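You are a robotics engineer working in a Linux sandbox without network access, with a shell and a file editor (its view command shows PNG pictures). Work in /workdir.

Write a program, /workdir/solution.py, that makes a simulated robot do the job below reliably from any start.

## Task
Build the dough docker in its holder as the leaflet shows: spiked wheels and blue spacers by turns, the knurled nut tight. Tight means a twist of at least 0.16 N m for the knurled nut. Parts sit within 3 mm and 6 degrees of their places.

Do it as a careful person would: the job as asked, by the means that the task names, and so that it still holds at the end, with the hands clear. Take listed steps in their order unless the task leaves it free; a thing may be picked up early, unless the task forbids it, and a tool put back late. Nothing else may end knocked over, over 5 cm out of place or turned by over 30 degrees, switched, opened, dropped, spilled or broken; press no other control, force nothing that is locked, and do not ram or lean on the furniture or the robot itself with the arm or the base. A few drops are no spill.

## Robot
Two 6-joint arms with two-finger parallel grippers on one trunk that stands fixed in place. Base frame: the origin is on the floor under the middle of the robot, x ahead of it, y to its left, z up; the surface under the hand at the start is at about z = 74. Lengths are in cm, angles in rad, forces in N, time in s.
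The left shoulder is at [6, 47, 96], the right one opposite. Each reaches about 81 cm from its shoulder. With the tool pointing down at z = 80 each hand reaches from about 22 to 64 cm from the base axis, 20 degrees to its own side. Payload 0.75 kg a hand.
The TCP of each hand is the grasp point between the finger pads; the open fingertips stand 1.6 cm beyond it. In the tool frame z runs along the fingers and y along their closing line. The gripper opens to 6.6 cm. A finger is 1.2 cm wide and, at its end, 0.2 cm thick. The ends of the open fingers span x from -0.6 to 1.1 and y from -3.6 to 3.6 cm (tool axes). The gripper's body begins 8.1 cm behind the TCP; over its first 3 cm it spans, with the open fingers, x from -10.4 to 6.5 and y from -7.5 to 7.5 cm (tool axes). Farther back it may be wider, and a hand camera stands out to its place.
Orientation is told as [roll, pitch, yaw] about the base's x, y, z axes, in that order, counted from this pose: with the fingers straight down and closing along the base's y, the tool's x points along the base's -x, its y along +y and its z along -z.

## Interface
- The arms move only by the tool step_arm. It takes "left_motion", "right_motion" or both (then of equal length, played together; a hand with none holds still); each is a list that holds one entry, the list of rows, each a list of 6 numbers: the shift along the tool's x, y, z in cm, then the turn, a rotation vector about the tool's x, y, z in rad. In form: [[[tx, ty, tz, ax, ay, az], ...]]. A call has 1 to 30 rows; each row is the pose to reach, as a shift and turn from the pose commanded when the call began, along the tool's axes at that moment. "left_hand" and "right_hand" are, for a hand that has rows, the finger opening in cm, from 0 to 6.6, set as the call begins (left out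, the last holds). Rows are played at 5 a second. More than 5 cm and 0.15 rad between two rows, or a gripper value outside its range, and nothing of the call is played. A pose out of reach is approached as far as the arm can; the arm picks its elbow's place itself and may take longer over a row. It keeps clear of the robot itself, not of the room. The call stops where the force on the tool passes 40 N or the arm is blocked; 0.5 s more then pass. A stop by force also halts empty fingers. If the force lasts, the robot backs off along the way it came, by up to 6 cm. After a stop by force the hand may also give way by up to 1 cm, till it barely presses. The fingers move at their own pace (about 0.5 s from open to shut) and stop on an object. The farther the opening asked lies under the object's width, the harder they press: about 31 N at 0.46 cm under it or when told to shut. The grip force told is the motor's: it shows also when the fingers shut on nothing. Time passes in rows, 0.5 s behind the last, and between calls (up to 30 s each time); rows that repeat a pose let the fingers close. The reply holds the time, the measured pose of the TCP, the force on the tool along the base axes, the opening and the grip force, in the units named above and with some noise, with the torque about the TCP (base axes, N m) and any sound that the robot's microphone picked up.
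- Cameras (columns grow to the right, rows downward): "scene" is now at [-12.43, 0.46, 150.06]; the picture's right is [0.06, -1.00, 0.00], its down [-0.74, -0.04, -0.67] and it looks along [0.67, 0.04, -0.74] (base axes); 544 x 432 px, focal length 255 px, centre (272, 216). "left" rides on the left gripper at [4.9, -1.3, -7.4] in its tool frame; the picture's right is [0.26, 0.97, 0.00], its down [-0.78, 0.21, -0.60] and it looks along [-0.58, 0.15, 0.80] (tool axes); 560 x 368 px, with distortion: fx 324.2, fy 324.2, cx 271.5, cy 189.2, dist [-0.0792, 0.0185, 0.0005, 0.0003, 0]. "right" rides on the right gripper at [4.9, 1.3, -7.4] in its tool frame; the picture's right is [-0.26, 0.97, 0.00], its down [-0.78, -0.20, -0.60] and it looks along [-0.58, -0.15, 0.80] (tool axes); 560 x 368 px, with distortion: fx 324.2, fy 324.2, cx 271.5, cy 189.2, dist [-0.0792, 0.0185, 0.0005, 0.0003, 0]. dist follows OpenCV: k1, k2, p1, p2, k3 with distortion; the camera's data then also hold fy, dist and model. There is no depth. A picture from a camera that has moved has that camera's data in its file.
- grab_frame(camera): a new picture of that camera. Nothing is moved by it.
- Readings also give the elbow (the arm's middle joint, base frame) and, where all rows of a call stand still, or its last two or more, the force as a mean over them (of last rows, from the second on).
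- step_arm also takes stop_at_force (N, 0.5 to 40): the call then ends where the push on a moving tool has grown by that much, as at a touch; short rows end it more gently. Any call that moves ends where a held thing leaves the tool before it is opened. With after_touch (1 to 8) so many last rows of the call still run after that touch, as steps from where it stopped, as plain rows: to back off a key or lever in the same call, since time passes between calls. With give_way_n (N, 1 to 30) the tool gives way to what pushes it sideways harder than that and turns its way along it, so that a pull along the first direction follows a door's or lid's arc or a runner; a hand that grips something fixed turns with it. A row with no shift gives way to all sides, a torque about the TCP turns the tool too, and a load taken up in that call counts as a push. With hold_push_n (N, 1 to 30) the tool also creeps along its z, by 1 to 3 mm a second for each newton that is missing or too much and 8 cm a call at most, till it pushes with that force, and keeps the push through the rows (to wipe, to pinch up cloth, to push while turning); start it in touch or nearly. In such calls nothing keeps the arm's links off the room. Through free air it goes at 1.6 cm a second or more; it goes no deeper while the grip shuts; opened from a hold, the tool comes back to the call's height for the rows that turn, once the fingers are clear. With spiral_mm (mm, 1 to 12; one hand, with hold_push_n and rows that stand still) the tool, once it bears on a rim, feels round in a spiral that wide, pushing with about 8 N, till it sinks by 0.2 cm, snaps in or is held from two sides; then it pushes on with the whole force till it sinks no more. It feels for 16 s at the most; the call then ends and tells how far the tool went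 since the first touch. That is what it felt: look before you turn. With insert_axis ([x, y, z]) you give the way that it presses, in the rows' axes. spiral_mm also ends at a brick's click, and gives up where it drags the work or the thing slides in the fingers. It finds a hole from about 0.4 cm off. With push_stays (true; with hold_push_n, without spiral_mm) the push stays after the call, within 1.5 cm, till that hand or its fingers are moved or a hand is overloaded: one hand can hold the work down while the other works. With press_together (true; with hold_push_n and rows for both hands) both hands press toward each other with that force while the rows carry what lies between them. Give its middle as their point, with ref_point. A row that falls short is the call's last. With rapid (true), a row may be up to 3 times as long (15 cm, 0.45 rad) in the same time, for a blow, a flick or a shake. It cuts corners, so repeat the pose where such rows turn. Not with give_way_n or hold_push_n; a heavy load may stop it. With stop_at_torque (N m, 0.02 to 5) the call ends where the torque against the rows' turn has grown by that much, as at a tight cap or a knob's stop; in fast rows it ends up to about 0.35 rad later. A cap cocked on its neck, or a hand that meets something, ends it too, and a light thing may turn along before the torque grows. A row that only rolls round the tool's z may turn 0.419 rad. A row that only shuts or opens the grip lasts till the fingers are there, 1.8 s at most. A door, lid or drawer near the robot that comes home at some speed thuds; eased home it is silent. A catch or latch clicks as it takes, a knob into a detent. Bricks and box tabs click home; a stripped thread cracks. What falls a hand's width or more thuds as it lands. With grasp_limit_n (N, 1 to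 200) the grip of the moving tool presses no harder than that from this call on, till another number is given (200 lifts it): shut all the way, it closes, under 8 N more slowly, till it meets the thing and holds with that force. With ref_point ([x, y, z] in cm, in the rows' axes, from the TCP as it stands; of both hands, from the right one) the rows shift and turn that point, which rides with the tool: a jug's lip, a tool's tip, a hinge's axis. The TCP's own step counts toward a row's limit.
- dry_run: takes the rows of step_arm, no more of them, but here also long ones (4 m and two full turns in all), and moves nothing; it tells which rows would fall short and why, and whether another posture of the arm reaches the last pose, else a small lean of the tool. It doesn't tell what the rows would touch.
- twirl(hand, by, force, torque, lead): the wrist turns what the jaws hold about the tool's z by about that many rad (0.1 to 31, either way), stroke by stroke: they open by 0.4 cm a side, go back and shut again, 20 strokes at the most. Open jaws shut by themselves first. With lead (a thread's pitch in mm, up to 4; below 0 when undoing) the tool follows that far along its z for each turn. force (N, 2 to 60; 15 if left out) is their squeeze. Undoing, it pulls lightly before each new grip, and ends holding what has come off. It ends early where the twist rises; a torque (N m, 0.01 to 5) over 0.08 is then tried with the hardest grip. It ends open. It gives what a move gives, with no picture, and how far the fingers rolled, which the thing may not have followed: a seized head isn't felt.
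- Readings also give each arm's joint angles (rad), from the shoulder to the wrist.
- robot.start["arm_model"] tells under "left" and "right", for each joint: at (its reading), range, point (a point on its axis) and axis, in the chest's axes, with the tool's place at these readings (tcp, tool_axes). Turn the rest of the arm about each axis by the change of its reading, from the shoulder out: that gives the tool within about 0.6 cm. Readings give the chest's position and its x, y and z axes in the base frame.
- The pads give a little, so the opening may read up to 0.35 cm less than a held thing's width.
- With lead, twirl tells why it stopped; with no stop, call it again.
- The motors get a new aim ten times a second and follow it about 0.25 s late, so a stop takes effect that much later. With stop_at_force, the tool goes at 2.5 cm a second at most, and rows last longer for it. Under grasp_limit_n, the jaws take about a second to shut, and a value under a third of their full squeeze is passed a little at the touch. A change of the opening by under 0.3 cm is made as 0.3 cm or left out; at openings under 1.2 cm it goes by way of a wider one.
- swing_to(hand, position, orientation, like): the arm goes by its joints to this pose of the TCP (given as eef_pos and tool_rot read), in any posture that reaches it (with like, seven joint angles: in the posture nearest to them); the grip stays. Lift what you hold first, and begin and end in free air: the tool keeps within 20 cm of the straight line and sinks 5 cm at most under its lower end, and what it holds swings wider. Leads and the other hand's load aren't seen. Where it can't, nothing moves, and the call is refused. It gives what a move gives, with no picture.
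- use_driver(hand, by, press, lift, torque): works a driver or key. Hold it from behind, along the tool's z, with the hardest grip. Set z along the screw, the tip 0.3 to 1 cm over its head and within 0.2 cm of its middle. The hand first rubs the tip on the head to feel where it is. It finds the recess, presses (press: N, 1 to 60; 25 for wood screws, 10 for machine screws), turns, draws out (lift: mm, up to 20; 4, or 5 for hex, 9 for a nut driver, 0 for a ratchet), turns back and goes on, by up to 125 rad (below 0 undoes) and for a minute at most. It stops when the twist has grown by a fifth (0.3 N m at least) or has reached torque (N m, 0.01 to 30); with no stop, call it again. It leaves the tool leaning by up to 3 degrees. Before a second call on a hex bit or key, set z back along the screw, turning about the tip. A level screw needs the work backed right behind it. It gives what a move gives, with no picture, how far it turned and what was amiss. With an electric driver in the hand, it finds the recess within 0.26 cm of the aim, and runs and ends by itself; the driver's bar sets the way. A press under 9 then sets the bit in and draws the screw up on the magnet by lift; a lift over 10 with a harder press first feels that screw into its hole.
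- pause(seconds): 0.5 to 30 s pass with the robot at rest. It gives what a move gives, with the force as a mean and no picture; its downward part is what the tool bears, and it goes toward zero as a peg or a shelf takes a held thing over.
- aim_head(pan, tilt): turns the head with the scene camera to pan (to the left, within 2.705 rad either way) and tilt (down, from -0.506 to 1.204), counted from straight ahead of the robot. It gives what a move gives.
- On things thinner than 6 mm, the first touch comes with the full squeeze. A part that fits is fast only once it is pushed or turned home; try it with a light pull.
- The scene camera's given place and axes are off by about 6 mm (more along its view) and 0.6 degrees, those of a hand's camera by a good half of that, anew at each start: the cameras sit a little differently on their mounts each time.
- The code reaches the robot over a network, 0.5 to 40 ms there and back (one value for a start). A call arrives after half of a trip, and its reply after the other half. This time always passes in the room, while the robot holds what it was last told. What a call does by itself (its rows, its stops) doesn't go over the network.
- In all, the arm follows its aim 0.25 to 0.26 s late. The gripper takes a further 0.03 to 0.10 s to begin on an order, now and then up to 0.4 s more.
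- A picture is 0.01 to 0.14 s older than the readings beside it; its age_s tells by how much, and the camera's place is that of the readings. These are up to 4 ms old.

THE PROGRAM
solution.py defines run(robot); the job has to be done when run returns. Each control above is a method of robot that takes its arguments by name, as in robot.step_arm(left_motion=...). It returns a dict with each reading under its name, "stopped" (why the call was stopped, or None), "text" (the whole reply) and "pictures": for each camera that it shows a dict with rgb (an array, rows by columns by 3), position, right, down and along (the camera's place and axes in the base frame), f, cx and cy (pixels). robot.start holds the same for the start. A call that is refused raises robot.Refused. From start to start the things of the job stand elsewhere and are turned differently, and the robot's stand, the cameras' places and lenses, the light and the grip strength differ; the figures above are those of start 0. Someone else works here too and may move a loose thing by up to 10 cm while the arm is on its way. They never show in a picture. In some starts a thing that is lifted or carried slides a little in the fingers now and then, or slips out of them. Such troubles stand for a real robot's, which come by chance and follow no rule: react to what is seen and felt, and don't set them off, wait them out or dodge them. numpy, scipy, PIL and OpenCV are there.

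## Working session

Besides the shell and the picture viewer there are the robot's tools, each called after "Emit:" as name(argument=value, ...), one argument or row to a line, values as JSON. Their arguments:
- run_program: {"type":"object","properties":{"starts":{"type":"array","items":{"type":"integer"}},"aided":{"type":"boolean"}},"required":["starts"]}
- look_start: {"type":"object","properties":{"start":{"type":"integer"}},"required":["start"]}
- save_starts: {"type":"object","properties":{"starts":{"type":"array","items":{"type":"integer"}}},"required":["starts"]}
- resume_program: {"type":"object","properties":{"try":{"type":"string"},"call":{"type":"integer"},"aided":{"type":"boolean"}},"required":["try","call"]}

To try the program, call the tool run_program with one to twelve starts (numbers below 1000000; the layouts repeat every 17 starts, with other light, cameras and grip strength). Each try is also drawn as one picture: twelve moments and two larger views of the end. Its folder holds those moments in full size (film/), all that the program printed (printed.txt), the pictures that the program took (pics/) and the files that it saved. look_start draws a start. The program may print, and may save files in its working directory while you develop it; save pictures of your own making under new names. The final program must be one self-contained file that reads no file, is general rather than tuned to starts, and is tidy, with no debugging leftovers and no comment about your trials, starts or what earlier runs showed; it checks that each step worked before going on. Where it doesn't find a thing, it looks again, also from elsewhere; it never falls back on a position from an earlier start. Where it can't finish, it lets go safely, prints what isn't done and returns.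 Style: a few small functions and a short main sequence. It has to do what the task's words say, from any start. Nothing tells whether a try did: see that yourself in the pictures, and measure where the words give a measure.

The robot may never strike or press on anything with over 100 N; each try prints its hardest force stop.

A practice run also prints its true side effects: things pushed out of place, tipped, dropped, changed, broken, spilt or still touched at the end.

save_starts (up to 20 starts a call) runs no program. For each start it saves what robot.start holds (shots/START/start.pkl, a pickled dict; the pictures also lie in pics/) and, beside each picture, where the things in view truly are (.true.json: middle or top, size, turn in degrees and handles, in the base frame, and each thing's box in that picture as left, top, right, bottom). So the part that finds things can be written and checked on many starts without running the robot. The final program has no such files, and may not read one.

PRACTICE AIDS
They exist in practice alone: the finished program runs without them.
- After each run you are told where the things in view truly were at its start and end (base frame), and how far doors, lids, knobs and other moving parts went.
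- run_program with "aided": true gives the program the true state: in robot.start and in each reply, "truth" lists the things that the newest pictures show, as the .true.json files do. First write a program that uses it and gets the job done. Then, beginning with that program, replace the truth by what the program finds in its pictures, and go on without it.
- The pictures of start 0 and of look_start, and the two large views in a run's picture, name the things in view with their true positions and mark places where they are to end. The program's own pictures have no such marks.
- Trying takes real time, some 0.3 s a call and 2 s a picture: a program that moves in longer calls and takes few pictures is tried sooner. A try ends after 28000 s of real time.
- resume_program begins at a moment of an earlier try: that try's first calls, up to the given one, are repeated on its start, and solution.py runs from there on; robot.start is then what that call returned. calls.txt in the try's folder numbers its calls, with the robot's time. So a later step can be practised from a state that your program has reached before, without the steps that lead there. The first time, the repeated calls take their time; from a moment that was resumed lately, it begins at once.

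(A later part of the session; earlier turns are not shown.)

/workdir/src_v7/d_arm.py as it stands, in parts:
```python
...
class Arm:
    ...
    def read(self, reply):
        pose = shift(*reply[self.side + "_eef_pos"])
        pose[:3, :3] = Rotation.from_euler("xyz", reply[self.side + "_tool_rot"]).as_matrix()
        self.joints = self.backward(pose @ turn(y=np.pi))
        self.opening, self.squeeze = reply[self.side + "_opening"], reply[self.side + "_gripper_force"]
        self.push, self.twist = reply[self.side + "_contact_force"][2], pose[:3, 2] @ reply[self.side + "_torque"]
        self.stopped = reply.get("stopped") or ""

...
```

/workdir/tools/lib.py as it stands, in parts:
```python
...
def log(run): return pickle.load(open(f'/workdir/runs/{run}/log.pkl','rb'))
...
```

```bash
cd /workdir; cat src/j_tip.py src/k_frame.py src/l_thread.py src/m_nut.py src/n_main.py
```

```text
# ---------------------------------------------------------------- finding the axle's tip

def beside(arm, pose, tip):
    """Two poses, turned as a given one, in which the camera sees the tip on either side of the fingers."""
    seen = apply(inverse(pose), tip)
    return [arm.eased(pose @ shift(*seen - (x, y * arm.sign, 5.6)), tip) for x, y in ((1.5, 4.7), (0.5, -4.6))]


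def tip_rays(view, guess, reach):
    """Where a view shows an even grey disc with edges along the thread's outline: (score, way from the camera)."""
    colour = view.colour * np.float32((1, 4, 1))
    slope = (cv2.Sobel(colour, -1, 1, 0) + 1j * cv2.Sobel(colour, -1, 0, 1)) / 8
    power = (abs(slope) ** 2).sum(2)
    grain = (slope ** 2).sum(2) / (power + 0.012 ** 2)
    layers = np.float32(np.dstack([grain.real, grain.imag, power / (power + 0.012 ** 2), view.colour[..., 2]]))
    steps = np.linspace(-reach, reach, 171)
    points = guess + block(steps, steps, [0])
    pixels = view.project(points)

    def around(pattern):
        return sample(layers, pixels[:, None] + view.project(pattern) - view.project(guess))

    face = around(guess + np.r_[ring(0.17, 0, 12), ring(0.08, 0, 6)]).mean(1)
    score = -0.45 * face[:, 2] - np.maximum(abs(face[:, 3]) - 0.2, 0)
    for corners in (lathed((0.39, -1.3), (0.39, -0.1), (0.29, 0)), ring(0.29, 0)):
        outline, _, normals = view.outline(guess + corners)
        upper = outline[:, 2] > guess[2] - 1.29
        found = around(outline[upper])
        score += ((found[..., 0] - 1j * found[..., 1]) * (normals[upper] @ (1, 1j)) ** 2).real.mean(1) / 2
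    score = np.float32(score * (sample(view.hidden, pixels[None])[0] == 0)).reshape(171, 171)
    peaks = np.flatnonzero((score > 0.15) & (score == cv2.dilate(score, np.ones((15, 15)))))
    return [(score.flat[peak], points[peak] - view.pose[:3, 3]) for peak in peaks]


def find_tip(views, guess, reach):
    """The point near a guess where the rays of two views best meet on the axle's end, and their score."""
    cameras, best = np.array([view.pose[:3, 3] for view in views]), (guess, 0.0)
    for pair in product(*[tip_rays(view, guess, reach) for view in views]):
        scores, rays = map(np.array, zip(*pair))
        lengths = np.linalg.lstsq(rays.T * (1, -1), cameras[1] - cameras[0], rcond=None)[0]
        ends = cameras + lengths[:, None] * rays
        score = scores.mean() - 0.4 * norm(ends[0] - ends[1]) ** 2 - 0.5 * ((ends[:, 2].mean() - guess[2]) / reach) ** 2
        if score > best[1]:
            best = ends.mean(0), score
    return best


def sight_tip(bench, arm, poses, guess, reach=2.0):
    """Looks at the tip from two poses beside it; gives its place and the last view."""
    bench.travel(arm, poses[0])
    views = [bench.look(arm)]
    arm.slide(poses[1], pitch=3)
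    views.append(bench.look(arm))
    tip, score = find_tip(views, guess, reach)
    if score < 0.25:
        raise Unfinished("the axle's tip is not where it should be")
    return tip, views[1]


# ---------------------------------------------------------------- the frame

HANDLE_WIDTH, AXLE_WIDTH = 2.6, 1.0


def handle_grips(thing, arm):
    """Ways to take the lying frame by the near end of its handle."""
    frame = thing.pose @ thing.kind.lying
    point = np.r_[apply(frame, (9.9, 0, HANDLE_Z))[:2], thing.pose[2, 3]]
    grips = [(abs(lean) + flip, table_grip(point, heading(frame) + flip * np.pi, lean))
             for lean in (-0.7, -0.5, -0.25, 0, 0.25, 0.5) for flip in (0, 1)]
    return [Option(cost, arm, [grip @ shift(z=-9), grip], HANDLE_WIDTH) for cost, grip in grips]


def hold_out(bench, giver, grips):
    """Turns the frame upright where the other hand can take it by one of the grips."""
    taker, options = bench.other(giver), []
    for point in block((34, 41), (-9, 0, 9), (TABLE + 24, TABLE + 29)):
        for yaw in YAWS:
            for tilt in (0, -0.3, 0.3):
                frame = upright(point, yaw) @ turn(x=tilt)
                pose = frame @ inverse(giver.held.pose)
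                if giver.reaches(pose) and any(
                        all(taker.reaches(stop, 1.5) for stop in [frame @ grip] + beside(taker, frame @ grip, point))
                        for grip in grips):
                    options.append(Option(10 * abs(tilt), giver, [pose, pose @ HOVER @ HOVER]))
    option = bench.choose(options)
    if option is None:
        raise Unfinished("no place to hand the frame over")
    bench.travel(giver, option.poses[0])


def hand_over(bench, giver):
    """Passes the frame from the hand that has its handle to the other, which takes the top of its axle."""
    taker = bench.other(giver)
    grips = top_grips(bench, taker, bench.seat)
    hold_out(bench, giver, grips)
    frame = giver.pose @ giver.held.pose
    option = bench.choose([Option(0, taker, beside(taker, frame @ grip, frame[:3, 3]) + [frame @ grip], AXLE_WIDTH)
                           for grip in grips], [giver.held])
    if option is None:
        raise Unfinished("no way to take the frame by its axle")
    tip, _ = sight_tip(bench, taker, option.poses, frame[:3, 3], 3.5)
    error = shift(*tip - frame[:3, 3])
    taker.slide(error @ option.poses[2] @ HOVER)
    take(taker, error @ option.poses[2], AXLE_WIDTH, 0)
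    taker.held = Thing(FRAME, inverse(taker.pose) @ error @ frame)
    withdraw(giver, OPEN)
    giver.slide(giver.pose @ HOVER)


def sight_frame(bench, arm):
    """The poses of the frame in the hand and of its seat, from one picture by that hand."""
    view, pinch = arm.look(), arm.pose @ arm.held.pose @ PINCH
    frame = best_of(view.fit(FRAME_FROM_ABOVE, pinch @ turn(x=tilt) @ turn(z=yaw) @ shift(z=drop),
                             [0.08, 0.25, 0.3, 0.05, 0.012, 0.1], (12, 8, 5, 3, 2))
                    for tilt, yaw, drop in block(np.linspace(-0.24, 0.24, 7), np.linspace(-0.3, 0.3, 5), (0, -0.7)))
    view.hide(FRAME.solids, frame.pose @ inverse(PINCH), 2)
    view.hide(finger_solids(arm.opening), arm.pose)
    holder = view.seek(HOLDER.solids, bench.holder.pose, [0.5, 0.5, 0.15, 0.01, 0.01, 0.02], 0.8)
    if frame.support < 0.42 or holder.support < 0.6:
        raise Unfinished("the frame is not to be seen over the holder")
    holder = view.fit([Solid(PLATE)] + HOLDER.solids[1:3], holder.pose, [0.3, 0.3, 0.02] + [1e-4] * 3, (5, 3, 2))
    socket = apply(holder.pose @ SOCKET, (0, 0, RING_TOP))
    return (inverse(arm.pose) @ frame.pose @ inverse(PINCH),
            upright(socket, heading(holder.pose)) @ shift(z=-RING_TOP) @ inverse(SOCKET) @ SEAT)


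def is_seated(bench, arm):
    """Whether the foot of the frame in a hand is seen to be down in the socket."""
    with suppress(Unfinished):
        held, seat = sight_frame(bench, arm)
        foot = apply(inverse(seat) @ arm.pose @ held, (0, 0, FOOT))
        return norm(foot[:2]) < 1.4 and foot[2] < FOOT + 0.75
    return False


def insert(bench, arm):
    """Sets the frame's foot on the socket's rim at a slant, and sweeps it across till it drops in."""
    def at(along, high, slant=0.0, aside=0.0):
        side = np.sign(apply(inverse(seat), arm.shoulder)[0])
        return seat @ shift(side * along, aside, FOOT + high) @ turn(y=side * slant) @ shift(z=-FOOT) @ inverse(held)

    held, seat = arm.held.pose, bench.seat
    nearer = (arm.shoulder - seat[:3, 3]) * (1, 1, 0)
    bench.travel(arm, shift(*5 * nearer / norm(nearer)) @ at(0, 10.5))
    for aside in (0, 0, 0.15, -0.15, 0, 0.25, -0.25):
        for _ in range(4):
            held, seat = sight_frame(bench, arm)
            if arm.miss(at(3, 5)) < 0.7:
                break
            arm.slide(at(3, 5))
        for high in (3.6, 2.9, 2.3):
            arm.slide(at(-0.45, high, 0.06, aside))
        for along, high, slant, pitch in ((-0.45, 1, 0.06, 0.7), (0.9, 0.7, 0.06, 0.25), (0, 0.1, 0, 0.25)):
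            arm.slide(at(along, high, slant, aside), free=False, pitch=pitch)
        if is_seated(bench, arm):
            return
        arm.slide(at(0, 4), free=False)
        arm.slide(at(3, 5))
    raise Unfinished("the frame's foot did not go into the socket")


def set_frame(bench):
    """Takes the frame up by its handle, hands it over, sets it in the holder and sees that it stands there."""
    if bench.frame_is_out():
        holding = next((arm for arm in bench.arms if arm.held), None)
        if holding and holding.held.kind is not FRAME:
            put_down(bench, holding, holding)
            holding = None
        if holding:
            giver = holding if holding.opening > 1.5 * AXLE_WIDTH else bench.other(holding)
        else:
            giver = bench.free_arms(bench.lying(FRAME)[0].pose[:3, 3])[0]
        taker = bench.other(giver)
        bring_holder(bench, taker)
        if not (holding or pick(bench, bench.lying(FRAME), lambda thing: handle_grips(thing, giver))):
            raise Unfinished("no way to grip the frame")
        if giver.held:
            hand_over(bench, giver)
        insert(bench, taker)
        withdraw(taker, AXLE_WIDTH)
    tip = bench.seat[:3, 3]
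    option = bench.choose([Option(0, arm, beside(arm, tool(tip, yaw, 0.4), tip))
                           for arm in bench.arms for yaw in YAWS])
    if option is None:
        raise Unfinished("no arm reaches the axle")
    sight_tip(bench, option.arm, option.poses, tip)
    bench.built.append(FRAME)


# ---------------------------------------------------------------- wheels and spacers

def over_axle(bench, arm, held):
    """The best way to hold a part level at the axle: two poses beside the tip, then on it and down the axle."""
    tip = bench.seat[:3, 3]
    poses = [upright(tip, yaw) @ inverse(held) for yaw in YAWS]
    return bench.choose([Option(0, arm, beside(arm, pose, tip) + [pose, lifted(pose, -5)]) for pose in poses], [bench.holder])


def fetch(bench, kind):
    """Has a hand hold a part of this kind such that it can put it on the axle; gives that arm."""
    def grips(thing):
        return part_grips(thing, ways if thing.kind is kind else [])

    for arm in bench.arms:
        if arm.held:
            return arm
    ways = [(onward.cost + 2 * abs(lean - 0.4), arm, lean) for arm in bench.arms for lean in LEANS
            if (onward := over_axle(bench, arm, inverse(table_grip(np.zeros(3), 0, lean))))]
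    if not ways:
        raise Unfinished("no arm reaches the axle")
    for _ in range(5):
        if arm := pick(bench, bench.lying(kind), grips):
            return arm
        move_part(bench, bench.lying(kind), min(ways, key=lambda way: way[0])[1])
    raise Unfinished(f"no {kind.name} has come to lie upright and in reach")


def aim_at_tip(bench, arm):
    """Sights the tip and the held part; gives the pose that sets the part on the tip."""
    option = over_axle(bench, arm, arm.held.pose)
    if option is None:
        raise Unfinished(f"no way to hold the {arm.held.kind.name} over the axle")
    tip, view = sight_tip(bench, arm, option.poses, bench.seat[:3, 3])
    fit = view.seek(arm.held.kind.solids, arm.pose @ arm.held.pose, [0.3] * 3 + [0.03, 0.03, 0.1], 0.4, (16, 10, 6, 3, 2))
    if fit.support < 0.55:
        raise Unfinished(f"the {arm.held.kind.name} is not to be seen in the hand")
    arm.held.pose = inverse(arm.pose) @ fit.pose
    return upright(tip, heading(option.poses[2] @ arm.held.pose)) @ inverse(arm.held.pose)


def slip_on(bench, arm):
    """Lowers the held part over the tip, trying a little aside if it does not sink; gives the pose at the tip."""
    for aside in np.r_[np.zeros((2, 3)), ring(0.13, 0, 3), -ring(0.13, 0, 3)]:
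        goal = shift(*aside) @ aim_at_tip(bench, arm)
        for height in (1.7, 1.0):
            arm.slide(lifted(goal, height), pitch=2.5)
        arm.settle(lifted(goal, 0.4))
        if arm.sink(lifted(goal, -0.7)) < 0.5 and arm.sink(lifted(goal, -1.2)) < 0.95:
            return goal
        arm.slide(lifted(goal, 3))
    raise Unfinished(f"the {arm.held.kind.name} did not go over the tip")


def guide_down(bench, arm, depth):
    """Guides the held part some way down the axle, righting the frame if that leans, and lets it drop."""
    goal, kind = slip_on(bench, arm), arm.held.kind
    back = bench.way_upright((goal @ arm.held.pose)[:3, 3], 0.75)
    way = back * (norm(back) > 0.4) - (0, 0, depth)
    for share in (0.55, 1):
        if arm.sink(shift(*share * way) @ goal) > 0.6:
            arm.slide(lifted(goal, 3))
            raise Unfinished(f"the {kind.name} did not slide down the axle")
    arm.let_go(wide(2 * kind.radius))
    arm.slide(lifted(goal, 4))


def tops_stack(bench, kind, height):
    """Whether the top of the stack is seen to be blue for a spacer, and spiked but not blue for a wheel."""
    top = bench.seat @ shift(z=height)
    for slant in (0.3, 0.6, 0):
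        if view := bench.look_at(top[:3, 3], 15 - height, slant):
            pixels = view.project(apply(top, [ring(radius, 0) for radius in (0.7, 1.0, 1.3)]))
            is_blue = np.mean(sample(view.colour, pixels)[..., 2] > 0.4) > 0.12
            spiked = (view.seek(WHEEL.solids, lifted(top, -WHEEL.height) @ turn(z=yaw), [0.5, 0.5, 0.15, 0.02, 0.02, 0.1], 0.8)
                      .support > 0.45 for yaw in WHEEL.turns[::2])
            if is_blue if kind is SPACER else not is_blue and any(spiked):
                return True
    return False


def thread_part(bench):
    """Puts the next part on the axle, unless one has fallen onto it, and sees that it lies on top."""
    kind, top = ORDER[len(bench.built)], bench.stack_top
    if not (bench.missing()[kind.name] and tops_stack(bench, kind, top + kind.height)):
        guide_down(bench, fetch(bench, kind), min(5, -top - 0.5))
        if not tops_stack(bench, kind, top + kind.height) and search(bench):
            raise Unfinished(f"the {kind.name} is not on the axle")
    bench.built.append(kind)


# ---------------------------------------------------------------- the nut

NUT_WIDTH, STROKE = 2 * NUT.radius, 2.85
NUT_FOOT = -1.05  # under the tip, halfway down the thread
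NUT_GRIP = np.array([0, 0, 2.1])  # the TCP over the nut's foot, with the fingertips clear of the top wheel
TIGHT = 0.18  # N m over the twist of the freely running nut


def seat_nut(bench):
    """Sets the nut on the tip, where it stays without the hand."""
    arm = fetch(bench, NUT)
    slip_on(bench, arm)
    arm.sink(arm.pose)
    arm.let_go(wide(NUT_WIDTH))
    arm.slide(lifted(arm.pose, 4))


def across(bench, arm):
    """The angle of the last joint at which the fingers close across the holder."""
    return (arm.joints_for(tool(bench.seat[:3, 3], heading(bench.seat)))[5] + np.pi / 2) % np.pi - np.pi / 2


def sight_nut(bench, arm, guess, roll):
    """Opens the hand, turns it to roll and finds the nut between the fingers."""
    arm.grip(OPEN)
    arm.roll(roll)
    fit = bench.look(arm).seek(NUT.solids, shift(*guess), [0.4] * 3 + [0.04, 0.04, 0.1], 1.0, (16, 10, 6, 3, 2))
    if fit.support < 0.68 or abs(fit.pose[2, 3] - bench.seat[2, 3] - NUT_FOOT) > 1.1:
        arm.slide(lifted(arm.pose, 4))
        raise Unfinished("the nut is not to be seen on the axle")
    return fit.pose[:3, 3]


def grip_nut(arm, place, roll, within, force):
    arm.settle(straight_down(arm, place + NUT_GRIP, roll), within)
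    shut_on(arm, NUT_WIDTH, grasp_limit_n=force)


def straighten(bench, arm, nut, within):
    """Rights the frame, which a twist tilts, by shutting the fingers where the nut belongs; gives the nut's place."""
    for slack in np.linspace(0, 0.1, 6):
        nut = sight_nut(bench, arm, nut, across(bench, arm))
        back = bench.way_upright(nut)
        if norm(back) < within + slack:
            return nut
        grip_nut(arm, nut + back, across(bench, arm), 0.08, 25)
    withdraw(arm, OPEN)
    raise Unfinished("the frame does not stay upright")


def twist_home(arm, running):
    """Twists the gripped nut slowly till the readings show it tight, or it has turned too far for that."""
    twists = [0, 0]
    for _ in range(24):
        arm.play([arm.aim @ turn(z=0.025)] * 2)
        twists.append(arm.twist - running)
        if np.mean(twists[-3:]) > TIGHT:
            return True
    return False


def screw_down(bench, arm, nut):
    """Turns the nut stroke by stroke till it is stopped, then twists it tight; gives its place."""
    runs = []
    for stroke in range(14):
        nut = sight_nut(bench, arm, nut, -STROKE)
        bench.way_upright(nut)
        grip_nut(arm, nut, -STROKE, 0.2, 25)
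        if arm.roll(STROKE, pace=0.2, stop_at_torque=0.12, **({"hold_push_n": 4} if stroke == 0 else {})):
            runs.append(arm.twist)
        else:
            grip_nut(arm, straighten(bench, arm, nut, 0.25), across(bench, arm), 0.15, 200)
            if twist_home(arm, np.median(runs or 0.06)):
                return nut
    withdraw(arm, OPEN)
    raise Unfinished("the nut did not get tight")


def fit_nut(bench):
    """Puts the nut on, unless it is, and tightens it, leaving the frame upright."""
    if bench.lying(NUT) or any(arm.held for arm in bench.arms):
        seat_nut(bench)
    nut = apply(bench.seat, (0, 0, NUT_FOOT))
    option = bench.choose([Option(0, arm, [arm.eased(straight_down(arm, nut + (0, 0, 5.5), across(bench, arm)), nut)]
                                  + [straight_down(arm, nut + NUT_GRIP, roll) for roll in np.linspace(-2.5, 2.5, 9)], OPEN)
                           for arm in bench.arms], [bench.holder])
    if option is None:
        raise Unfinished("no arm can turn the nut")
    arm = option.arm
    bench.travel(arm, option.poses[0], OPEN)
    nut = sight_nut(bench, arm, nut, across(bench, arm))
    arm.slide(straight_down(arm, nut + NUT_GRIP, across(bench, arm)))
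    nut = screw_down(bench, arm, straighten(bench, arm, nut, 0.4))
    straighten(bench, arm, nut, 0.1)
    withdraw(arm, OPEN)


# ---------------------------------------------------------------- the job

def recover(bench, setbacks):
    """Looks over the bench again; after every second setback a held part is laid down, to be gripped anew."""
    bench.shunned += [arm.joints for arm in bench.arms if arm.miss(arm.rest) > 5]
    if bench.holder:
        bench.note(locate_holder(bench))
        calibrate(bench, bench.free_arms(bench.holder.pose[:3, 3])[0], 1)
        for arm in bench.arms:
            if arm.held and arm.opening > 1.5 * AXLE_WIDTH and setbacks % 2 == 0:
                put_down(bench, arm, arm)
        search(bench)


def attempt(bench, step):
    for setbacks in range(7):
        try:
            if setbacks:
                recover(bench, setbacks)
            step(bench)
            bench.shunned = []
            return
        except (Unfinished, bench.robot.Refused) as trouble:
            print("Setback:", trouble)
    raise Unfinished


def clear_hands(bench):
    for arm in bench.arms:
        with suppress(Unfinished, bench.robot.Refused):
            if arm.held:
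                put_down(bench, arm, arm)
        with suppress(Unfinished, bench.robot.Refused):
            bench.park(arm)


STEPS = [("find the things", survey), ("set the frame in the holder", set_frame),
         *[(f"put on {kind.name} {number // 2 + 1}", thread_part) for number, kind in enumerate(STACK)],
         ("put on the nut and tighten it", fit_nut)]


def run(robot):
    bench = Bench(robot)
    for number, (_, step) in enumerate(STEPS):
        try:
            attempt(bench, step)
        except Unfinished:
            print("Not done:", "; ".join(name for name, _ in STEPS[number:]))
            break
    else:
        print("The dough docker is built and its nut is tight.")
    clear_hands(bench)
```

```bash
cd /workdir; cat tools/p.sh; cat tools/see2.py; cat tools/lib.py; cat dev/harness.py; cat dev/all.py; ls runs/051_start137 | head -20
```

```text
#!/bin/bash
# p.sh run [width] : the trace without tracebacks
f=/workdir/runs/$1/trace.txt; [ -f $f ] || f=/workdir/runs/$1/printed.txt
grep "^\[" $f | cut -c1-${2:-200}
# see2.py run n1,n2,.. callers scale cols [x0 y0 x1 y1]
import sys
exec(open('/workdir/tools/lib.py').read())
run=sys.argv[1]; ns=[int(x) for x in sys.argv[2].split(',')]; who=sys.argv[3].split(',') if sys.argv[3] else None; sc=float(sys.argv[4]); cols=int(sys.argv[5]); box=[int(int(x)*sc) for x in sys.argv[6:10]]
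L=log(run); V=looks(run,ns); ims=[]
for n,v in V.items():
    im=cv2.resize(v.picture['rgb'][:,:,::-1],None,fx=sc,fy=sc,interpolation=cv2.INTER_CUBIC); best={}
    for e in L:
        if e[0]=='fit' and e[1]==n and (who is None or e[9] in who):
            key=(e[9],len(e[5]),tuple(np.round(e[7][:2,3]/6)) if e[9]=='note' else 0)
            if key not in best or e[8]>=best[key][8]: best[key]=e
    txt=[]
    for key,e in best.items():
        v.pose=e[3]; v.hidden=np.frombuffer(zlib.decompress(e[4]),np.uint8).reshape(v.hidden.shape)
        if key[0]!='note' or e[8]>.3: show(v,[Solid(*s) for s in e[5]],e[7],sc,im=im,crop=False)
        if key[0]!='note': txt.append(f'{key[0][:9]} {e[8]:.2f}')
    if box: im=im[box[1]:box[3],box[0]:box[2]]
    ims.append(label(im[::-1,::-1],f'{n} {v.side} '+' '.join(txt)))
cv2.imwrite('/workdir/v/a.png',tile(ims,cols))
import sys,json,glob,pickle,time; sys.path.insert(0,'/workdir/tools')
exec(''.join(open(f).read() for f in sorted(glob.glob('/workdir/src/[a-y]_*.py'))))
from vis0 import tile
np.set_printoptions(precision=2,suppress=True,linewidth=170)
def load(f):
    pic=json.load(open(f+'.json')); pic['rgb']=cv2.imread(f+'.png')[:,:,::-1].copy(); return View(pic,camera_pose(pic))
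def show(v,solids,pose,sc=3,span=2,pad=15,im=None,crop=True):
    if im is None: im=cv2.resize(v.picture['rgb'][:,:,::-1],None,fx=sc,fy=sc,interpolation=cv2.INTER_CUBIC)
    f=v.edges(solids,pose,span)
    if not f: return im
    P,px,n,g=f; u=v.project(P)
    for a,b,k in zip(u,px,g):
        cv2.circle(im,tuple(map(int,np.round(((a+.5)*sc-.5)*16))),12,(0,0,255) if k and norm(a-b)<1.2 else (0,255,255),-1,cv2.LINE_AA,4)
    if not crop: return im
    lo=np.maximum(u.min(0)-pad,0).astype(int)*sc; hi=(u.max(0)+pad).astype(int)*sc
    return im[lo[1]:hi[1],lo[0]:hi[0]]
class Fake:
    def __init__(s,start): s.start=start
def start(s): return pickle.load(open(f'/workdir/shots/{s}/start.pkl','rb'))
def things(s):
    th={}
    for f in glob.glob(f'/workdir/shots/{s}/pics/*.true.json'):
        for t in json.load(open(f))['things']: th[(t['name'],tuple(t['centre']))]=t
    return list(th.values())
import zlib,os
def log(run): return pickle.load(open(f'/workdir/runs/{run}/log.pkl','rb'))
def looks(run,only=None):
    out={}; L=[e for e in log(run) if e[0]=='look']
    for side in ('left','right'):
        E=[e for e in L if e[2]==side]; F=sorted(glob.glob(f'/workdir/runs/{run}/pics/*_{side}.png'),key=lambda f:int(f.split('/')[-1].split('_')[0]))
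        for e,f in zip(E,F[len(F)-len(E):]):
            _,n,side,joints,opening,pose,tcp,pic,truth=e
            if only is not None and n not in only: continue
            v=View(dict(pic,rgb=cv2.imread(f)[:,:,::-1].copy()),pose); v.hide(finger_solids(opening),tcp)
            v.side,v.joints,v.tcp,v.truth,v.opening,v.n,v.file=side,joints,tcp,truth,opening,n,f; out[n]=v
    return dict(sorted(out.items()))
def label(im,s): 
    im=np.ascontiguousarray(im); cv2.putText(im,str(s),(3,13),0,.45,(0,0,0),3); cv2.putText(im,str(s),(3,13),0,.45,(255,255,255),1); return im
def bundle(views,model,m,msig,poses,spread,spans=(10,6,4,3,2,2),extra=None):
    m0=np.array(m,float); m=m0.copy(); N=len(m); X=np.zeros((len(views),6))
    for span in spans:
        obs=[]
        S=model(m); dS=[model(m+1e-3*e) for e in np.eye(N)]
        C=np.vstack([s.corners for s in S]); dC=np.array([np.vstack([s.corners for s in d])-C for d in dS])/1e-3
        for v,p,x in zip(views,poses,X):
            T=p@moved(x); rows=[]
            for k,s in enumerate(S):
                if s.edge is None: continue
                only=[t if j==k else t._replace(edge=None) for j,t in enumerate(S)]
                f=v.edges(only,T,span)
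                if not f: continue
                P,px,n,g=f; P=apply(inverse(T),P[g])
                if not len(P): continue
                # point on segment between two corners
                c=s.corners; off=sum(len(t.corners) for t in S[:k]); loc=apply(inverse(v.pose)@T,c); h=cv2.convexHull((loc[:,:2]/loc[:,2:]*324).astype(np.float32),returnPoints=False)[:,0]; h2=np.roll(h,-1)
                d=c[h2]-c[h]; t=np.clip(((P[:,None]-c[h])*d).sum(2)/((d*d).sum(1)+1e-12),0,1); e=norm(c[h]+t[...,None]*d-P[:,None],axis=2).argmin(1); t=t[np.arange(len(P)),e][:,None]
                rows.append((P,dC[:,off+h[e]]*(1-t)+dC[:,off+h2[e]]*t,px[g],n[g]))
            obs.append((np.vstack([r[0] for r in rows]),np.concatenate([r[1] for r in rows],1),np.vstack([r[2] for r in rows]),np.vstack([r[3] for r in rows])))
        mm=m.copy()
        def res(z):
            r=[]
            for v,p,x,(P,dP,px,n) in zip(views,poses,z[N:].reshape(-1,6),obs):
                r.append(((v.project(apply(p@moved(x),P+np.tensordot(z[:N]-mm,dP,1)))-px)*n).sum(1))
            return np.concatenate(r)
        z=np.r_[m,X.ravel()]; pr=1/np.r_[msig,np.tile(spread,len(views))]**2; z0=np.r_[m0,X.ravel()*0]
        for it in range(4):
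            r=res(z); J=np.array([res(z+1e-5*e)-r for e in np.eye(len(z))])/1e-5; W=J/(1+(r/(span/3))**2)**2
            Cv=inverse(W@J.T+np.diag(pr)); z=z-Cv@(W@r+pr*(z-z0))
        m=z[:N]; X=z[N:].reshape(-1,6); print(span,round(float(np.median(abs(res(z)))),2),m)
    print('sd',np.sqrt(np.diag(Cv))[:N]*.5)
    return m,[p@moved(x) for p,x in zip(poses,X)]
def checkpoint(run,n):
    if 'restore' not in globals():
        h=open('/workdir/dev/harness.py').read(); exec(h.replace('View.fit=fit_logged','').replace('Arm.look=look_logged','').replace('def run(robot)','def run_(robot)').replace('precision=2','precision=3'),globals())
    return restore(None,open(f'/workdir/runs/{run}/cp_{n}.bin','rb').read())
def close():
    for run,n,t,f,pic,pose,tcp,opening in pickle.load(open('/workdir/v/close.pkl','rb')):
        def view(f=f,pic=pic,pose=pose,tcp=tcp,opening=opening):
            v=View(dict(pic,rgb=cv2.imread(f)[:,:,::-1].copy()),pose); v.hide(finger_solids(opening),tcp); v.tcp=tcp; return v
        yield run,n,t,view
def crop(v,p,r=55,sc=2):
    c=v.project(np.array(p,float)); return cv2.resize(cv2.getRectSubPix(v.picture['rgb'][:,:,::-1].copy(),(2*r,2*r),tuple(map(float,c))),None,fx=sc,fy=sc,interpolation=cv2.INTER_CUBIC)[::-1,::-1]

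# ================================================================ development harness
import pickle, io, base64, time, traceback, zlib, sys
np.set_printoptions(precision=2,suppress=True,linewidth=170)
LOG=[]; DEV=dict(n=0,truth=[],clock=0,bench=None)
class Proxy:
    def __init__(s,robot): s.robot=robot; s.start=robot.start; s.Refused=robot.Refused; DEV['truth']=robot.start.get('truth',[])
    def __getattr__(s,name):
        f=getattr(s.robot,name)
        def call(**k):
            r=f(**k); DEV['n']+=1; DEV['clock']=r.get('clock',DEV['clock']); DEV['reply']=r; DEV['truth']=r.get('truth',DEV['truth'])
            for p in r.get('pictures',{}).values(): p['n']=DEV['n']; p['cam']=k.get('camera')
            LOG.append(('call',DEV['n'],name,k,{a:b for a,b in r.items() if a!='pictures'}))
            if r.get('stopped') or 'out of reach' in r['text'] or 'sound' in r['text'].lower(): say('  !!',name,r.get('stopped'),[l[:160] for l in r['text'].split('\n') if 'reach' in l or 'sound' in l.lower()])
            return r
        return call
import builtins
TRACE=open('trace.txt','w')
def say(*a):
    builtins.print(f"[{DEV['n']} {DEV['clock']:.0f}s]",*a,file=TRACE,flush=True)
def true(name,near=None):
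    T=[t for t in DEV['truth'] if name in t['name']]
    if near is not None: T.sort(key=lambda t:norm(np.array(t['centre'][:2])-np.array(near)[:2]))
    return T
def brief(t): return t['name'].split()[-1],t['centre'],t['yaw'],t['tilt']
_fit=View.fit
def fit_logged(s,solids,guess,spread,*a,**k):
    f=_fit(s,solids,guess,spread,*a,**k)
    LOG.append(('fit',s.picture.get('n'),s.picture.get('cam'),s.pose.copy(),zlib.compress(s.hidden.tobytes()),[tuple(x) for x in solids],guess,f.pose,f.support,next(n for n in (sys._getframe(k).f_code.co_name for k in (1,2,3,4,5,6,7)) if n not in ('seek','<listcomp>','<genexpr>','best_of','fit_logged'))))
    return f
View.fit=fit_logged
_look=Arm.look
def look_logged(s):
    v=_look(s); LOG.append(('look',v.picture['n'],s.side,s.joints.copy(),s.opening,v.pose.copy(),s.pose,{k:x for k,x in v.picture.items() if k!='rgb'},DEV['truth'])); return v
Arm.look=look_logged
def _shared(): return dict(HOLDER=HOLDER,WHEEL=WHEEL,SPACER=SPACER,NUT=NUT,F0=LYING_FRAMES[0],F1=LYING_FRAMES[1],FRAME=FRAME,S1=RESTS['spacer'][1],N1=RESTS['nut'][1],N2=RESTS['nut'][2])
def freeze(o):
    if isinstance(o,Proxy): return ('@','robot')
    for k,v in _shared().items():
        if o is v: return ('@',k)
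    if isinstance(o,tuple) and hasattr(o,'_fields'): return ('@nt',type(o).__name__,[freeze(x) for x in o])
    if isinstance(o,Arm): return ('@',o.side)
    if isinstance(o,Thing): return ('@nt','Thing',[freeze(o.kind),o.pose])
    if isinstance(o,list): return [freeze(x) for x in o]
    return o
def thaw(o,env):
    if isinstance(o,tuple) and len(o) and isinstance(o[0],str) and o[0]=='@': return env[o[1]]
    if isinstance(o,tuple) and len(o) and isinstance(o[0],str) and o[0]=='@nt': return globals()[o[1]](*[thaw(x,env) for x in o[2]])
    if isinstance(o,list): return [thaw(x,env) for x in o]
    return o
def mark(b,label,**extra):
    fz=lambda d:{k:freeze(v) for k,v in d.items() if k!='reply'}
    open(f"cp_{DEV['n']}.bin",'wb').write(zlib.compress(pickle.dumps((DEV['n'],fz(b.__dict__),fz(b.left.__dict__),fz(b.right.__dict__),fz(extra)))))
    say('== mark',label)
def restore(robot,blob):
    n,B,L,R,extra=pickle.loads(zlib.decompress(blob)); DEV['n']=n
    b=Bench.__new__(Bench); env=dict(_shared(),robot=robot,left=Arm.__new__(Arm),right=Arm.__new__(Arm))
    for o,d in ((b,B),(env['left'],L),(env['right'],R)): o.__dict__.update({k:thaw(v,env) for k,v in d.items()})
    b.left.errors=b.state[:12]; b.right.errors=b.state[12:24]
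    if robot is not None and 'left_eef_pos' in robot.start:
        for a in b.arms: a.read(robot.start)
    DEV.update({k:thaw(v,env) for k,v in extra.items()})
    return b
import functools
def trace(name,after=None,before=None,cls=None):
    f=getattr(cls,name) if cls else globals()[name]
    @functools.wraps(f)
    def g(*a,**k):
        if before: say(name,*before(*a,**k))
        r=f(*a,**k)
        if after:
            try: say(' ',name,*after(r,*a,**k))
            except Exception as e: say(' ',name,'trace error',repr(e))
        return r
    setattr(cls,name,g) if cls else globals().__setitem__(name,g)
def tr(name,near=None):
    T=true(name,near)
    if near is not None and len(near)>2: T.sort(key=lambda t:norm(np.array(t['centre'])-near))
    return brief(T[0])[1:] if T else None
def force(arm): return DEV['reply'].get(arm.side+'_contact_force')
def hp(b): return b.holder.pose[:2,3],round(np.degrees(heading(b.holder.pose)),1),'true',tr('holder')
def sup(k=1):
    best={}
    for e in LOG[::-1]:
        if e[0]=='look': break
        if e[0]=='fit': best[len(e[5])]=max(best.get(len(e[5]),0),round(float(e[8]),2))
    return best
def lean(p): return round(float(np.arccos(-p[2,2])*np.sign(p[2,0])),2)
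def traces():
    trace('calibrate',lambda r,b,a,n:(a.side,*hp(b)))
    trace('locate_holder',lambda r,b:hp(b))
    trace('learn_from_holder',lambda r,b,a,v:(r,sup()),cls=Bench)
    trace('search',lambda r,b:(r,dict(Counter(t.kind.name for t in b.things))))
    trace('measure',lambda r,b,a,t:(a.side,'lean',lean(a.pose),r.kind.name,[k is r.kind for k in RESTS[r.kind.name]].index(True),sup(),r.pose[:3,3],'moved',round(norm(r.pose[:2,3]-t.pose[:2,3]),1),'true',tr(r.kind.name,r.pose[:2,3])))
    trace('shut_on',lambda r,a,w,**k:(w,a.opening,DEV['reply'][a.side+'_gripper_force']))
    trace('follow',lambda r,a,*x,**k:(r,a.pose[:3,3],force(a)),cls=Arm) if 0 else 0
    trace('land',lambda r,a,g,*f:((a.pose-g)[:3,3],force(a),[(round(e[4][a.side+'_eef_pos'][2]-DEV['reply'][a.side+'_eef_pos'][2],2),e[4][a.side+'_contact_force'][2]) for e in LOG[-5:-1] if e[0]=='call' and e[2]=='step_arm']),cls=Arm)
    trace('put_down',lambda r,b,*a:(b.things[-1].pose[:2,3],))
    trace('plan_pull',lambda r,b,t:(r[0],[(x.kind.name,x.pose[:2,3]) for x in r[2]]))
    trace('pull',lambda r,b,w:hp(b),lambda b,w:(w,*hp(b)))
    trace('hand_over',lambda r,b,g:(lean(b.other(g).pose),apply(b.other(g).pose@b.other(g).held.pose,(9.1,0,-8)),tr('frame')))
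    trace('find_tip',lambda r,v,g,h:(r[0],'off',r[0]-g,'score',round(float(r[1]),2)))
    trace('sight_frame',lambda r,b,w:(sup(),step_between(r[1]@shift(z=FOOT),w.pose@r[0]@shift(z=FOOT))*(1,1,1,57.3,57.3,57.3),'in hand',step_between(w.held.pose@PINCH,r[0]@PINCH)*(1,1,1,57.3,57.3,57.3),'seat',r[1][:3,3],tr('frame')))
    trace('is_seated',lambda r,b,a:(r,force(a)))
    trace('way_upright',lambda r,b,t,*w:(round(b.seat[:3,1]@(t-b.seat[:3,3]),2),round(norm(r),2)),cls=Bench)
    trace('settle',lambda r,a,g,*x:(r,(a.pose-g)[:3,3]),cls=Arm)
    trace('aim_at_tip',lambda r,b,a:(a.side,lean(a.pose),sup(),a.held.pose[:3,3],tr(a.held.kind.name,(a.pose@a.held.pose)[:3,3]),tr('frame')))
    trace('tops_stack',lambda r,b,k,h:(r,tr(k.name,apply(b.seat,(0,0,h-.6))),tr('frame')))
    trace('sight_nut',lambda r,b,a,g,h:(sup(),r,tr('nut'),tr('frame')))
    trace('twist_home',lambda r,a,run:(r,run,[e[4][a.side+'_torque'][2] for e in LOG[-26:] if e[0]=='call' and len(e[3].get(a.side+'_motion',[[]])[0])==2]))
    _roll=Arm.roll
    def roll(a,x,*o,**k):
        r=_roll(a,x,*o,**k)
        if k: say('  stroke',r,round(a.twist,2),round(a.joints[5],2),a.pose[:3,3],force(a),a.opening)
        return r
    Arm.roll=roll
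    def marked(name):
        f=globals()[name]
        def g(b,*a): r=f(b,*a); mark(b,name,step=1); return r
        globals()[name]=g
    marked('bring_holder'); marked('hand_over')
    _seat=seat_nut
    def seat(b): _seat(b); mark(b,'seat_nut',step=len(STEPS)-1)
    globals()['seat_nut']=seat
    _sink=Arm.sink
    def sink(a,g):
        r=_sink(a,g)
        if sys._getframe(1).f_code.co_name!='land': say('    sink',round(r,2),(a.pose-g)[:3,3],force(a),tr('frame') if a.held and a.held.kind is FRAME else '')
        return r
    Arm.sink=sink
    _pr=print
    def pr(*a,**k):
        if a and a[0]=='Setback:':
            e=a[1]; say('SETBACK',e,'@','>'.join(f.name for f in traceback.extract_tb(e.__traceback__) if f.name!='g')); DEV['setbacks']=DEV.get('setbacks',0)+1
            if DEV['setbacks']>=DEV.get('limit',12): raise KeyError('too many setbacks')
        else: _pr(*a,**k)
    globals()['print']=pr
def steps(b,first=None,last=99):
    for k,(name,step) in list(enumerate(STEPS))[DEV.get('step',0) if first is None else first:last+1]:
        attempt(b,step); mark(b,name,step=k+1)
    clear_hands(b)
def run(robot):
    traces(); robot=Proxy(robot); t=time.time()
    try:
        b=restore(robot,base64.b64decode(CHECKPOINT)) if CHECKPOINT else Bench(robot)
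        DEV['bench']=b; experiment(b)
    except Exception as e: traceback.print_exc(file=TRACE); builtins.print('ERROR',repr(e))
    say('end; real',round(time.time()-t),'cpu',round(time.process_time())); builtins.print('setbacks',DEV.get('setbacks',0))
    pickle.dump(LOG,open('log.pkl','wb'))
def experiment(b): steps(b)
calls.txt
cp_102.bin
cp_127.bin
cp_145.bin
cp_185.bin
cp_218.bin
cp_244.bin
cp_26.bin
cp_280.bin
cp_307.bin
cp_337.bin
cp_364.bin
film
film.png
log.pkl
pics
printed.txt
solution.py
trace.txt
```

```bash
cd /workdir; sh tools/p.sh 051_start137 200 | tail -70
```

```text
[289 446s]   land [ 0.09  0.05 -0.09] [1.0, 0.3, -0.8] [(0.32, 1.5), (0.0, 2.2), (0.0, 6.4), (-0.01, 10.1)]
[290 448s]   shut_on 5.6 5.39 21.9
[295 452s]   find_tip [36.95  1.83 91.2 ] off [ 0.05  0.03 -0.  ] score 0.56
[295 452s]   aim_at_tip left 0.45 {14: 0.83} [-0.01 -0.    1.82] ([32.6, 3.7, 95.4], 105.0, 1) ([35.3, 10.4, 83.2], 102.0, 0)
[299 457s]   settle True [-0.03 -0.02  0.  ]
[300 458s]     sink -0.01 [-0.01 -0.05 -0.01] [-0.3, 0.2, 0.5] 
[301 459s]     sink 0.04 [ 0.05 -0.08  0.04] [0.0, -0.2, 0.6] 
[301 459s]   way_upright -0.05 0.05
[302 460s]     sink 0.02 [ 0.01 -0.01  0.02] [0.4, -0.7, 1.2] 
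[303 462s]     sink 0.05 [ 0.08 -0.05  0.05] [0.6, 0.2, 1.5] 
[307 466s]   tops_stack True ([37.2, 1.6, 84.1], 105.0, 0) ([35.4, 10.3, 83.2], 102.0, 0)
[307 466s] == mark put on wheel 3
[310 475s]   measure left lean 0.45 spacer 0 {2: 0.91, 14: 0.06} [27.48  5.38 73.96] moved 0.0 true ([27.7, 5.2, 74.5], -3.0, 0)
[317 482s]   land [-0.04  0.06 -0.07] [-1.4, 2.9, 0.9] [(0.37, -3.0), (0.14, 0.9), (-0.06, 2.1), (-0.06, 4.2)]
[318 484s]   shut_on 2.0 1.85 22.5
[323 490s]   find_tip [36.91  1.76 91.12] off [ 0.01 -0.04 -0.08] score 0.48
[323 490s]   aim_at_tip left 0.45 {2: 0.93} [-0.11 -0.    1.86] ([33.7, -2.2, 94.8], -93.0, 1) ([35.4, 10.3, 83.2], 102.0, 0)
[329 496s]   settle False [ 0.04 -0.05 -0.08]
[330 497s]     sink 0.24 [ 0.03 -0.06  0.24] [1.0, -1.4, 1.0] 
[331 498s]     sink 0.22 [ 0.01 -0.03  0.22] [1.0, -0.2, 1.4] 
[331 498s]   way_upright -0.0 0.0
[332 499s]     sink 0.28 [ 0.01 -0.03  0.28] [0.4, 1.2, 1.2] 
[333 501s]     sink 0.28 [ 0.04 -0.04  0.28] [-0.6, 0.0, 1.8] 
[337 505s]   tops_stack True ([37.2, 1.5, 85.3], -93.0, 0) ([35.4, 10.3, 83.2], 101.0, 0)
[337 505s] == mark put on spacer 3
[340 514s]   measure left lean 0.45 wheel 0 {14: 0.99, 2: 0.21} [22.3  23.84 73.96] moved 0.0 true ([22.5, 23.7, 74.7], 83.0, 0)
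[347 521s]   land [-0.02 -0.01 -0.1 ] [1.1, 0.4, -1.4] [(0.36, 0.9), (0.09, 2.1), (0.0, 7.6), (-0.02, 21.4)]
[348 523s]   shut_on 5.6 5.35 21.9
[353 530s]   find_tip [36.96  1.82 91.13] off [ 0.06  0.02 -0.07] score 0.49
[353 530s]   aim_at_tip left 0.45 {14: 0.83} [-0.09  0.01  1.81] ([32.8, 3.9, 95.2], 165.0, 1) ([35.4, 10.3, 83.2], 101.0, 0)
[356 533s]   settle True [-0.06 -0.02 -0.04]
[357 534s]     sink 0.05 [0.01 0.09 0.05] [-0.2, -0.1, 1.1] 
[358 535s]     sink 0.08 [0.05 0.04 0.08] [0.3, -0.4, 1.2] 
[358 535s]   way_upright -0.06 0.06
[359 536s]     sink 0.07 [0.01 0.03 0.07] [-0.8, -0.4, 1.0] 
[360 538s]     sink 0.07 [0.   0.08 0.07] [0.2, -0.3, 1.7] 
[364 543s]   tops_stack True ([37.2, 1.6, 86.5], 165.0, 0) ([35.4, 10.4, 83.2], 101.0, 0)
[364 543s] == mark put on wheel 4
[367 550s] SETBACK the spacer is not where it was @ attempt>thread_part>fetch>pick>approach>measure
[369 554s]   locate_holder [35.38  9.04] 101.4 true ([35.7, 9.0, 79.4], 101.0, 0)
[371 559s]   learn_from_holder True {13: 1.0}
[371 559s]   calibrate left [35.41  8.96] 101.4 true ([35.7, 9.0, 79.4], 101.0, 0)
[408 610s]   search True {'wheel': 1, 'spacer': 1, 'nut': 1}
[408 610s] SETBACK no part is to be had that is needed now @ attempt>thread_part>fetch>move_part>drag_out
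[410 616s]   locate_holder [35.41  9.  ] 101.4 true ([35.7, 9.0, 79.4], 101.0, 0)
[412 621s]   learn_from_holder True {13: 1.0}
[412 621s]   calibrate left [35.4   9.01] 101.5 true ([35.7, 9.0, 79.4], 101.0, 0)
[412 621s]   search True {'spacer': 1, 'nut': 1, 'wheel': 1}
[412 621s] SETBACK no part is to be had that is needed now @ attempt>thread_part>fetch>move_part>drag_out
[414 628s]   locate_holder [35.38  9.01] 101.4 true ([35.7, 9.0, 79.4], 101.0, 0)
[416 632s]   learn_from_holder True {13: 1.0}
[416 632s]   calibrate left [35.43  9.06] 101.3 true ([35.7, 9.0, 79.4], 101.0, 0)
[416 632s]   search True {'spacer': 1, 'nut': 1, 'wheel': 1}
[416 632s] SETBACK no part is to be had that is needed now @ attempt>thread_part>fetch>move_part>drag_out
[418 637s]   locate_holder [35.41  9.01] 101.4 true ([35.7, 9.0, 79.4], 101.0, 0)
[420 640s]   learn_from_holder True {13: 0.97}
[420 640s]   calibrate left [35.47  9.01] 101.6 true ([35.7, 9.0, 79.4], 101.0, 0)
[420 640s]   search True {'spacer': 1, 'wheel': 1, 'nut': 1}
[420 640s] SETBACK no part is to be had that is needed now @ attempt>thread_part>fetch>move_part>drag_out
[422 645s]   locate_holder [35.43  9.  ] 101.4 true ([35.7, 9.0, 79.4], 101.0, 0)
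[424 650s]   learn_from_holder True {13: 1.0}
[424 650s]   calibrate left [35.42  8.95] 101.4 true ([35.7, 9.0, 79.4], 101.0, 0)
[424 650s]   search True {'spacer': 1, 'nut': 1, 'wheel': 1}
[424 650s] SETBACK no part is to be had that is needed now @ attempt>thread_part>fetch>move_part>drag_out
[426 657s]   locate_holder [35.41  9.  ] 101.4 true ([35.7, 9.0, 79.4], 101.0, 0)
[428 663s]   learn_from_holder True {13: 0.99}
[428 663s]   calibrate left [35.42  9.09] 101.4 true ([35.7, 9.0, 79.4], 101.0, 0)
[428 663s]   search True {'spacer': 1, 'wheel': 1, 'nut': 1}
[428 663s] SETBACK no part is to be had that is needed now @ attempt>thread_part>fetch>move_part>drag_out
[428 663s] end; real 905 cpu 83
```

```bash
cd /workdir; cat runs/051_start137/printed.txt | tail -30; cat > /tmp/a.py <<'E'
exec(open('/workdir/tools/lib.py').read())
L=log('051_start137')
prev=None
for e in L:
    if e[0]=='look':
        s=[(t['centre'],t['tilt']) for t in e[8] if 'spacer' in t['name'] and t['centre'][2]<76]
        print(e[1],e[2],s)
E
python3 /tmp/a.py | tail -50; python3 tools/see2.py 051_start137 367 '' 2 1
```

```text
ERROR Unfinished()
setbacks 7
188 right [([28.2, -6.2, 74.5], 0), ([27.7, 5.2, 74.5], 0), ([18.9, -2.4, 74.5], 0), ([27.0, -14.2, 74.5], 0)]
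199 right [([28.2, -6.2, 74.5], 0), ([27.7, 5.2, 74.5], 0), ([18.9, -2.4, 74.5], 0)]
201 right [([28.2, -6.2, 74.5], 0), ([27.7, 5.2, 74.5], 0), ([18.9, -2.4, 74.5], 0)]
215 right [([28.2, -6.2, 74.5], 0), ([27.7, 5.2, 74.5], 0), ([18.9, -2.4, 74.5], 0)]
218 left [([28.2, -6.2, 74.5], 0), ([27.7, 5.2, 74.5], 0), ([18.9, -2.4, 74.5], 0)]
220 left [([28.2, -6.2, 74.5], 0), ([27.7, 5.2, 74.5], 0)]
230 left [([28.2, -6.2, 74.5], 0), ([27.7, 5.2, 74.5], 0), ([18.9, -2.4, 74.5], 0)]
232 left [([28.2, -6.2, 74.5], 0), ([27.7, 5.2, 74.5], 0), ([18.9, -2.4, 74.5], 0)]
244 left [([28.2, -6.2, 74.5], 0), ([27.7, 5.2, 74.5], 0), ([18.9, -2.4, 74.5], 0)]
246 left [([28.2, -6.2, 74.5], 0), ([27.7, 5.2, 74.5], 0)]
257 left [([27.7, 5.2, 74.5], 0), ([18.9, -2.4, 74.5], 0)]
259 left [([27.7, 5.2, 74.5], 0), ([18.9, -2.4, 74.5], 0)]
267 left [([27.7, 5.2, 74.5], 0), ([18.9, -2.4, 74.5], 0)]
269 left [([27.7, 5.2, 74.5], 0), ([18.9, -2.4, 74.5], 0)]
280 left [([27.7, 5.2, 74.5], 0), ([18.9, -2.4, 74.5], 0)]
282 left [([27.7, 5.2, 74.5], 0)]
293 left [([27.7, 5.2, 74.5], 0), ([18.9, -2.4, 74.5], 0)]
295 left [([27.7, 5.2, 74.5], 0), ([18.9, -2.4, 74.5], 0)]
307 left [([27.7, 5.2, 74.5], 0), ([18.9, -2.4, 74.5], 0)]
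310 left [([27.7, 5.2, 74.5], 0), ([18.9, -2.4, 74.5], 0)]
321 left []
323 left [([18.9, -2.4, 74.5], 0)]
337 left [([18.9, -2.4, 74.5], 0)]
340 left []
351 left [([18.9, -2.4, 74.5], 0)]
353 left [([18.9, -2.4, 74.5], 0)]
364 left [([18.9, -2.4, 74.5], 0)]
367 right [([17.1, -6.7, 74.5], 0)]
371 left [([16.9, -7.1, 74.5], 0)]
373 left [([16.9, -7.1, 74.5], 0)]
376 right [([16.9, -7.1, 74.5], 0)]
379 left [([16.9, -7.1, 74.5], 0)]
382 right []
385 left []
387 left []
389 left []
391 left [([16.9, -7.1, 74.5], 0)]
393 left [([16.9, -7.1, 74.5], 0)]
395 left []
398 right [([16.9, -7.1, 74.5], 0)]
400 right [([16.9, -7.1, 74.5], 0)]
402 right [([16.9, -7.1, 74.5], 0)]
404 right [([16.9, -7.1, 74.5], 0)]
406 right []
408 right [([16.9, -7.1, 74.5], 0)]
412 left [([16.9, -7.1, 74.5], 0)]
416 left [([16.9, -7.1, 74.5], 0)]
420 left [([16.9, -7.1, 74.5], 0)]
424 left [([16.9, -7.1, 74.5], 0)]
428 left [([16.9, -7.1, 74.5], 0)]
```

View /workdir/v/a.png

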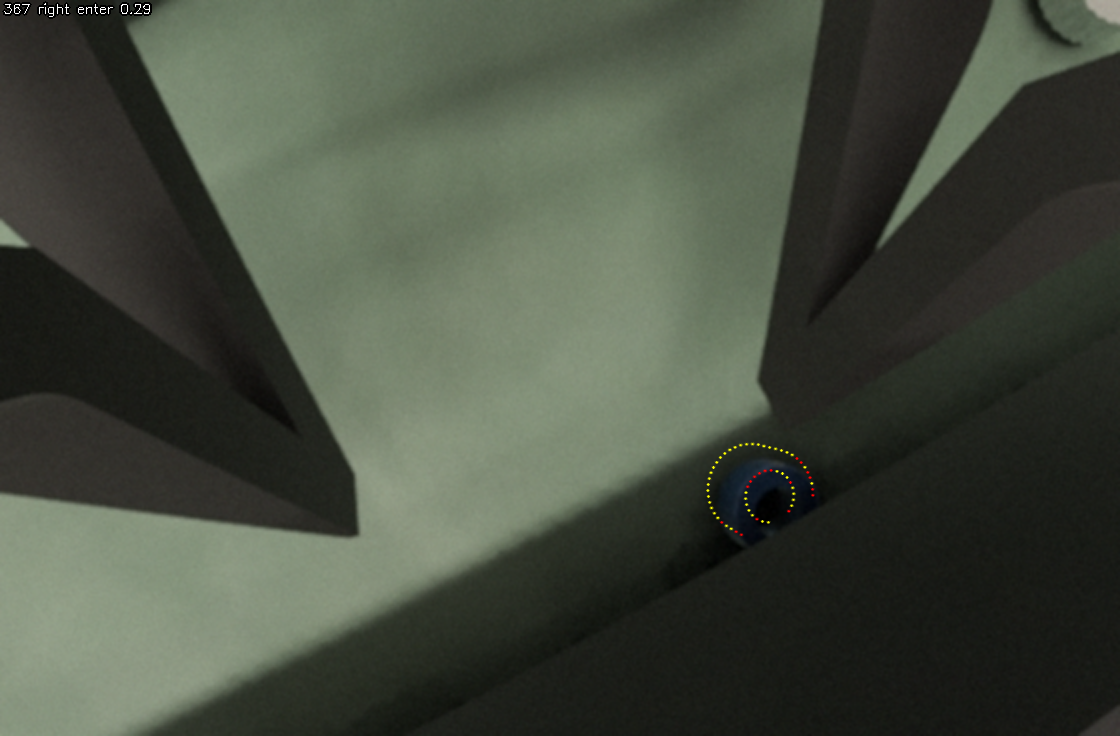

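```bash
cd /workdir; ls runs/051_start137/film; python3 tools/see2.py 051_start137 371,373,376,379,391,398 '' 1 2
```

```text
00_0s.png
01_33s.png
02_67s.png
03_110s.png
04_158s.png
05_197s.png
06_259s.png
07_322s.png
08_446s.png
09_616s.png
10_637s.png
11_663s.png
```

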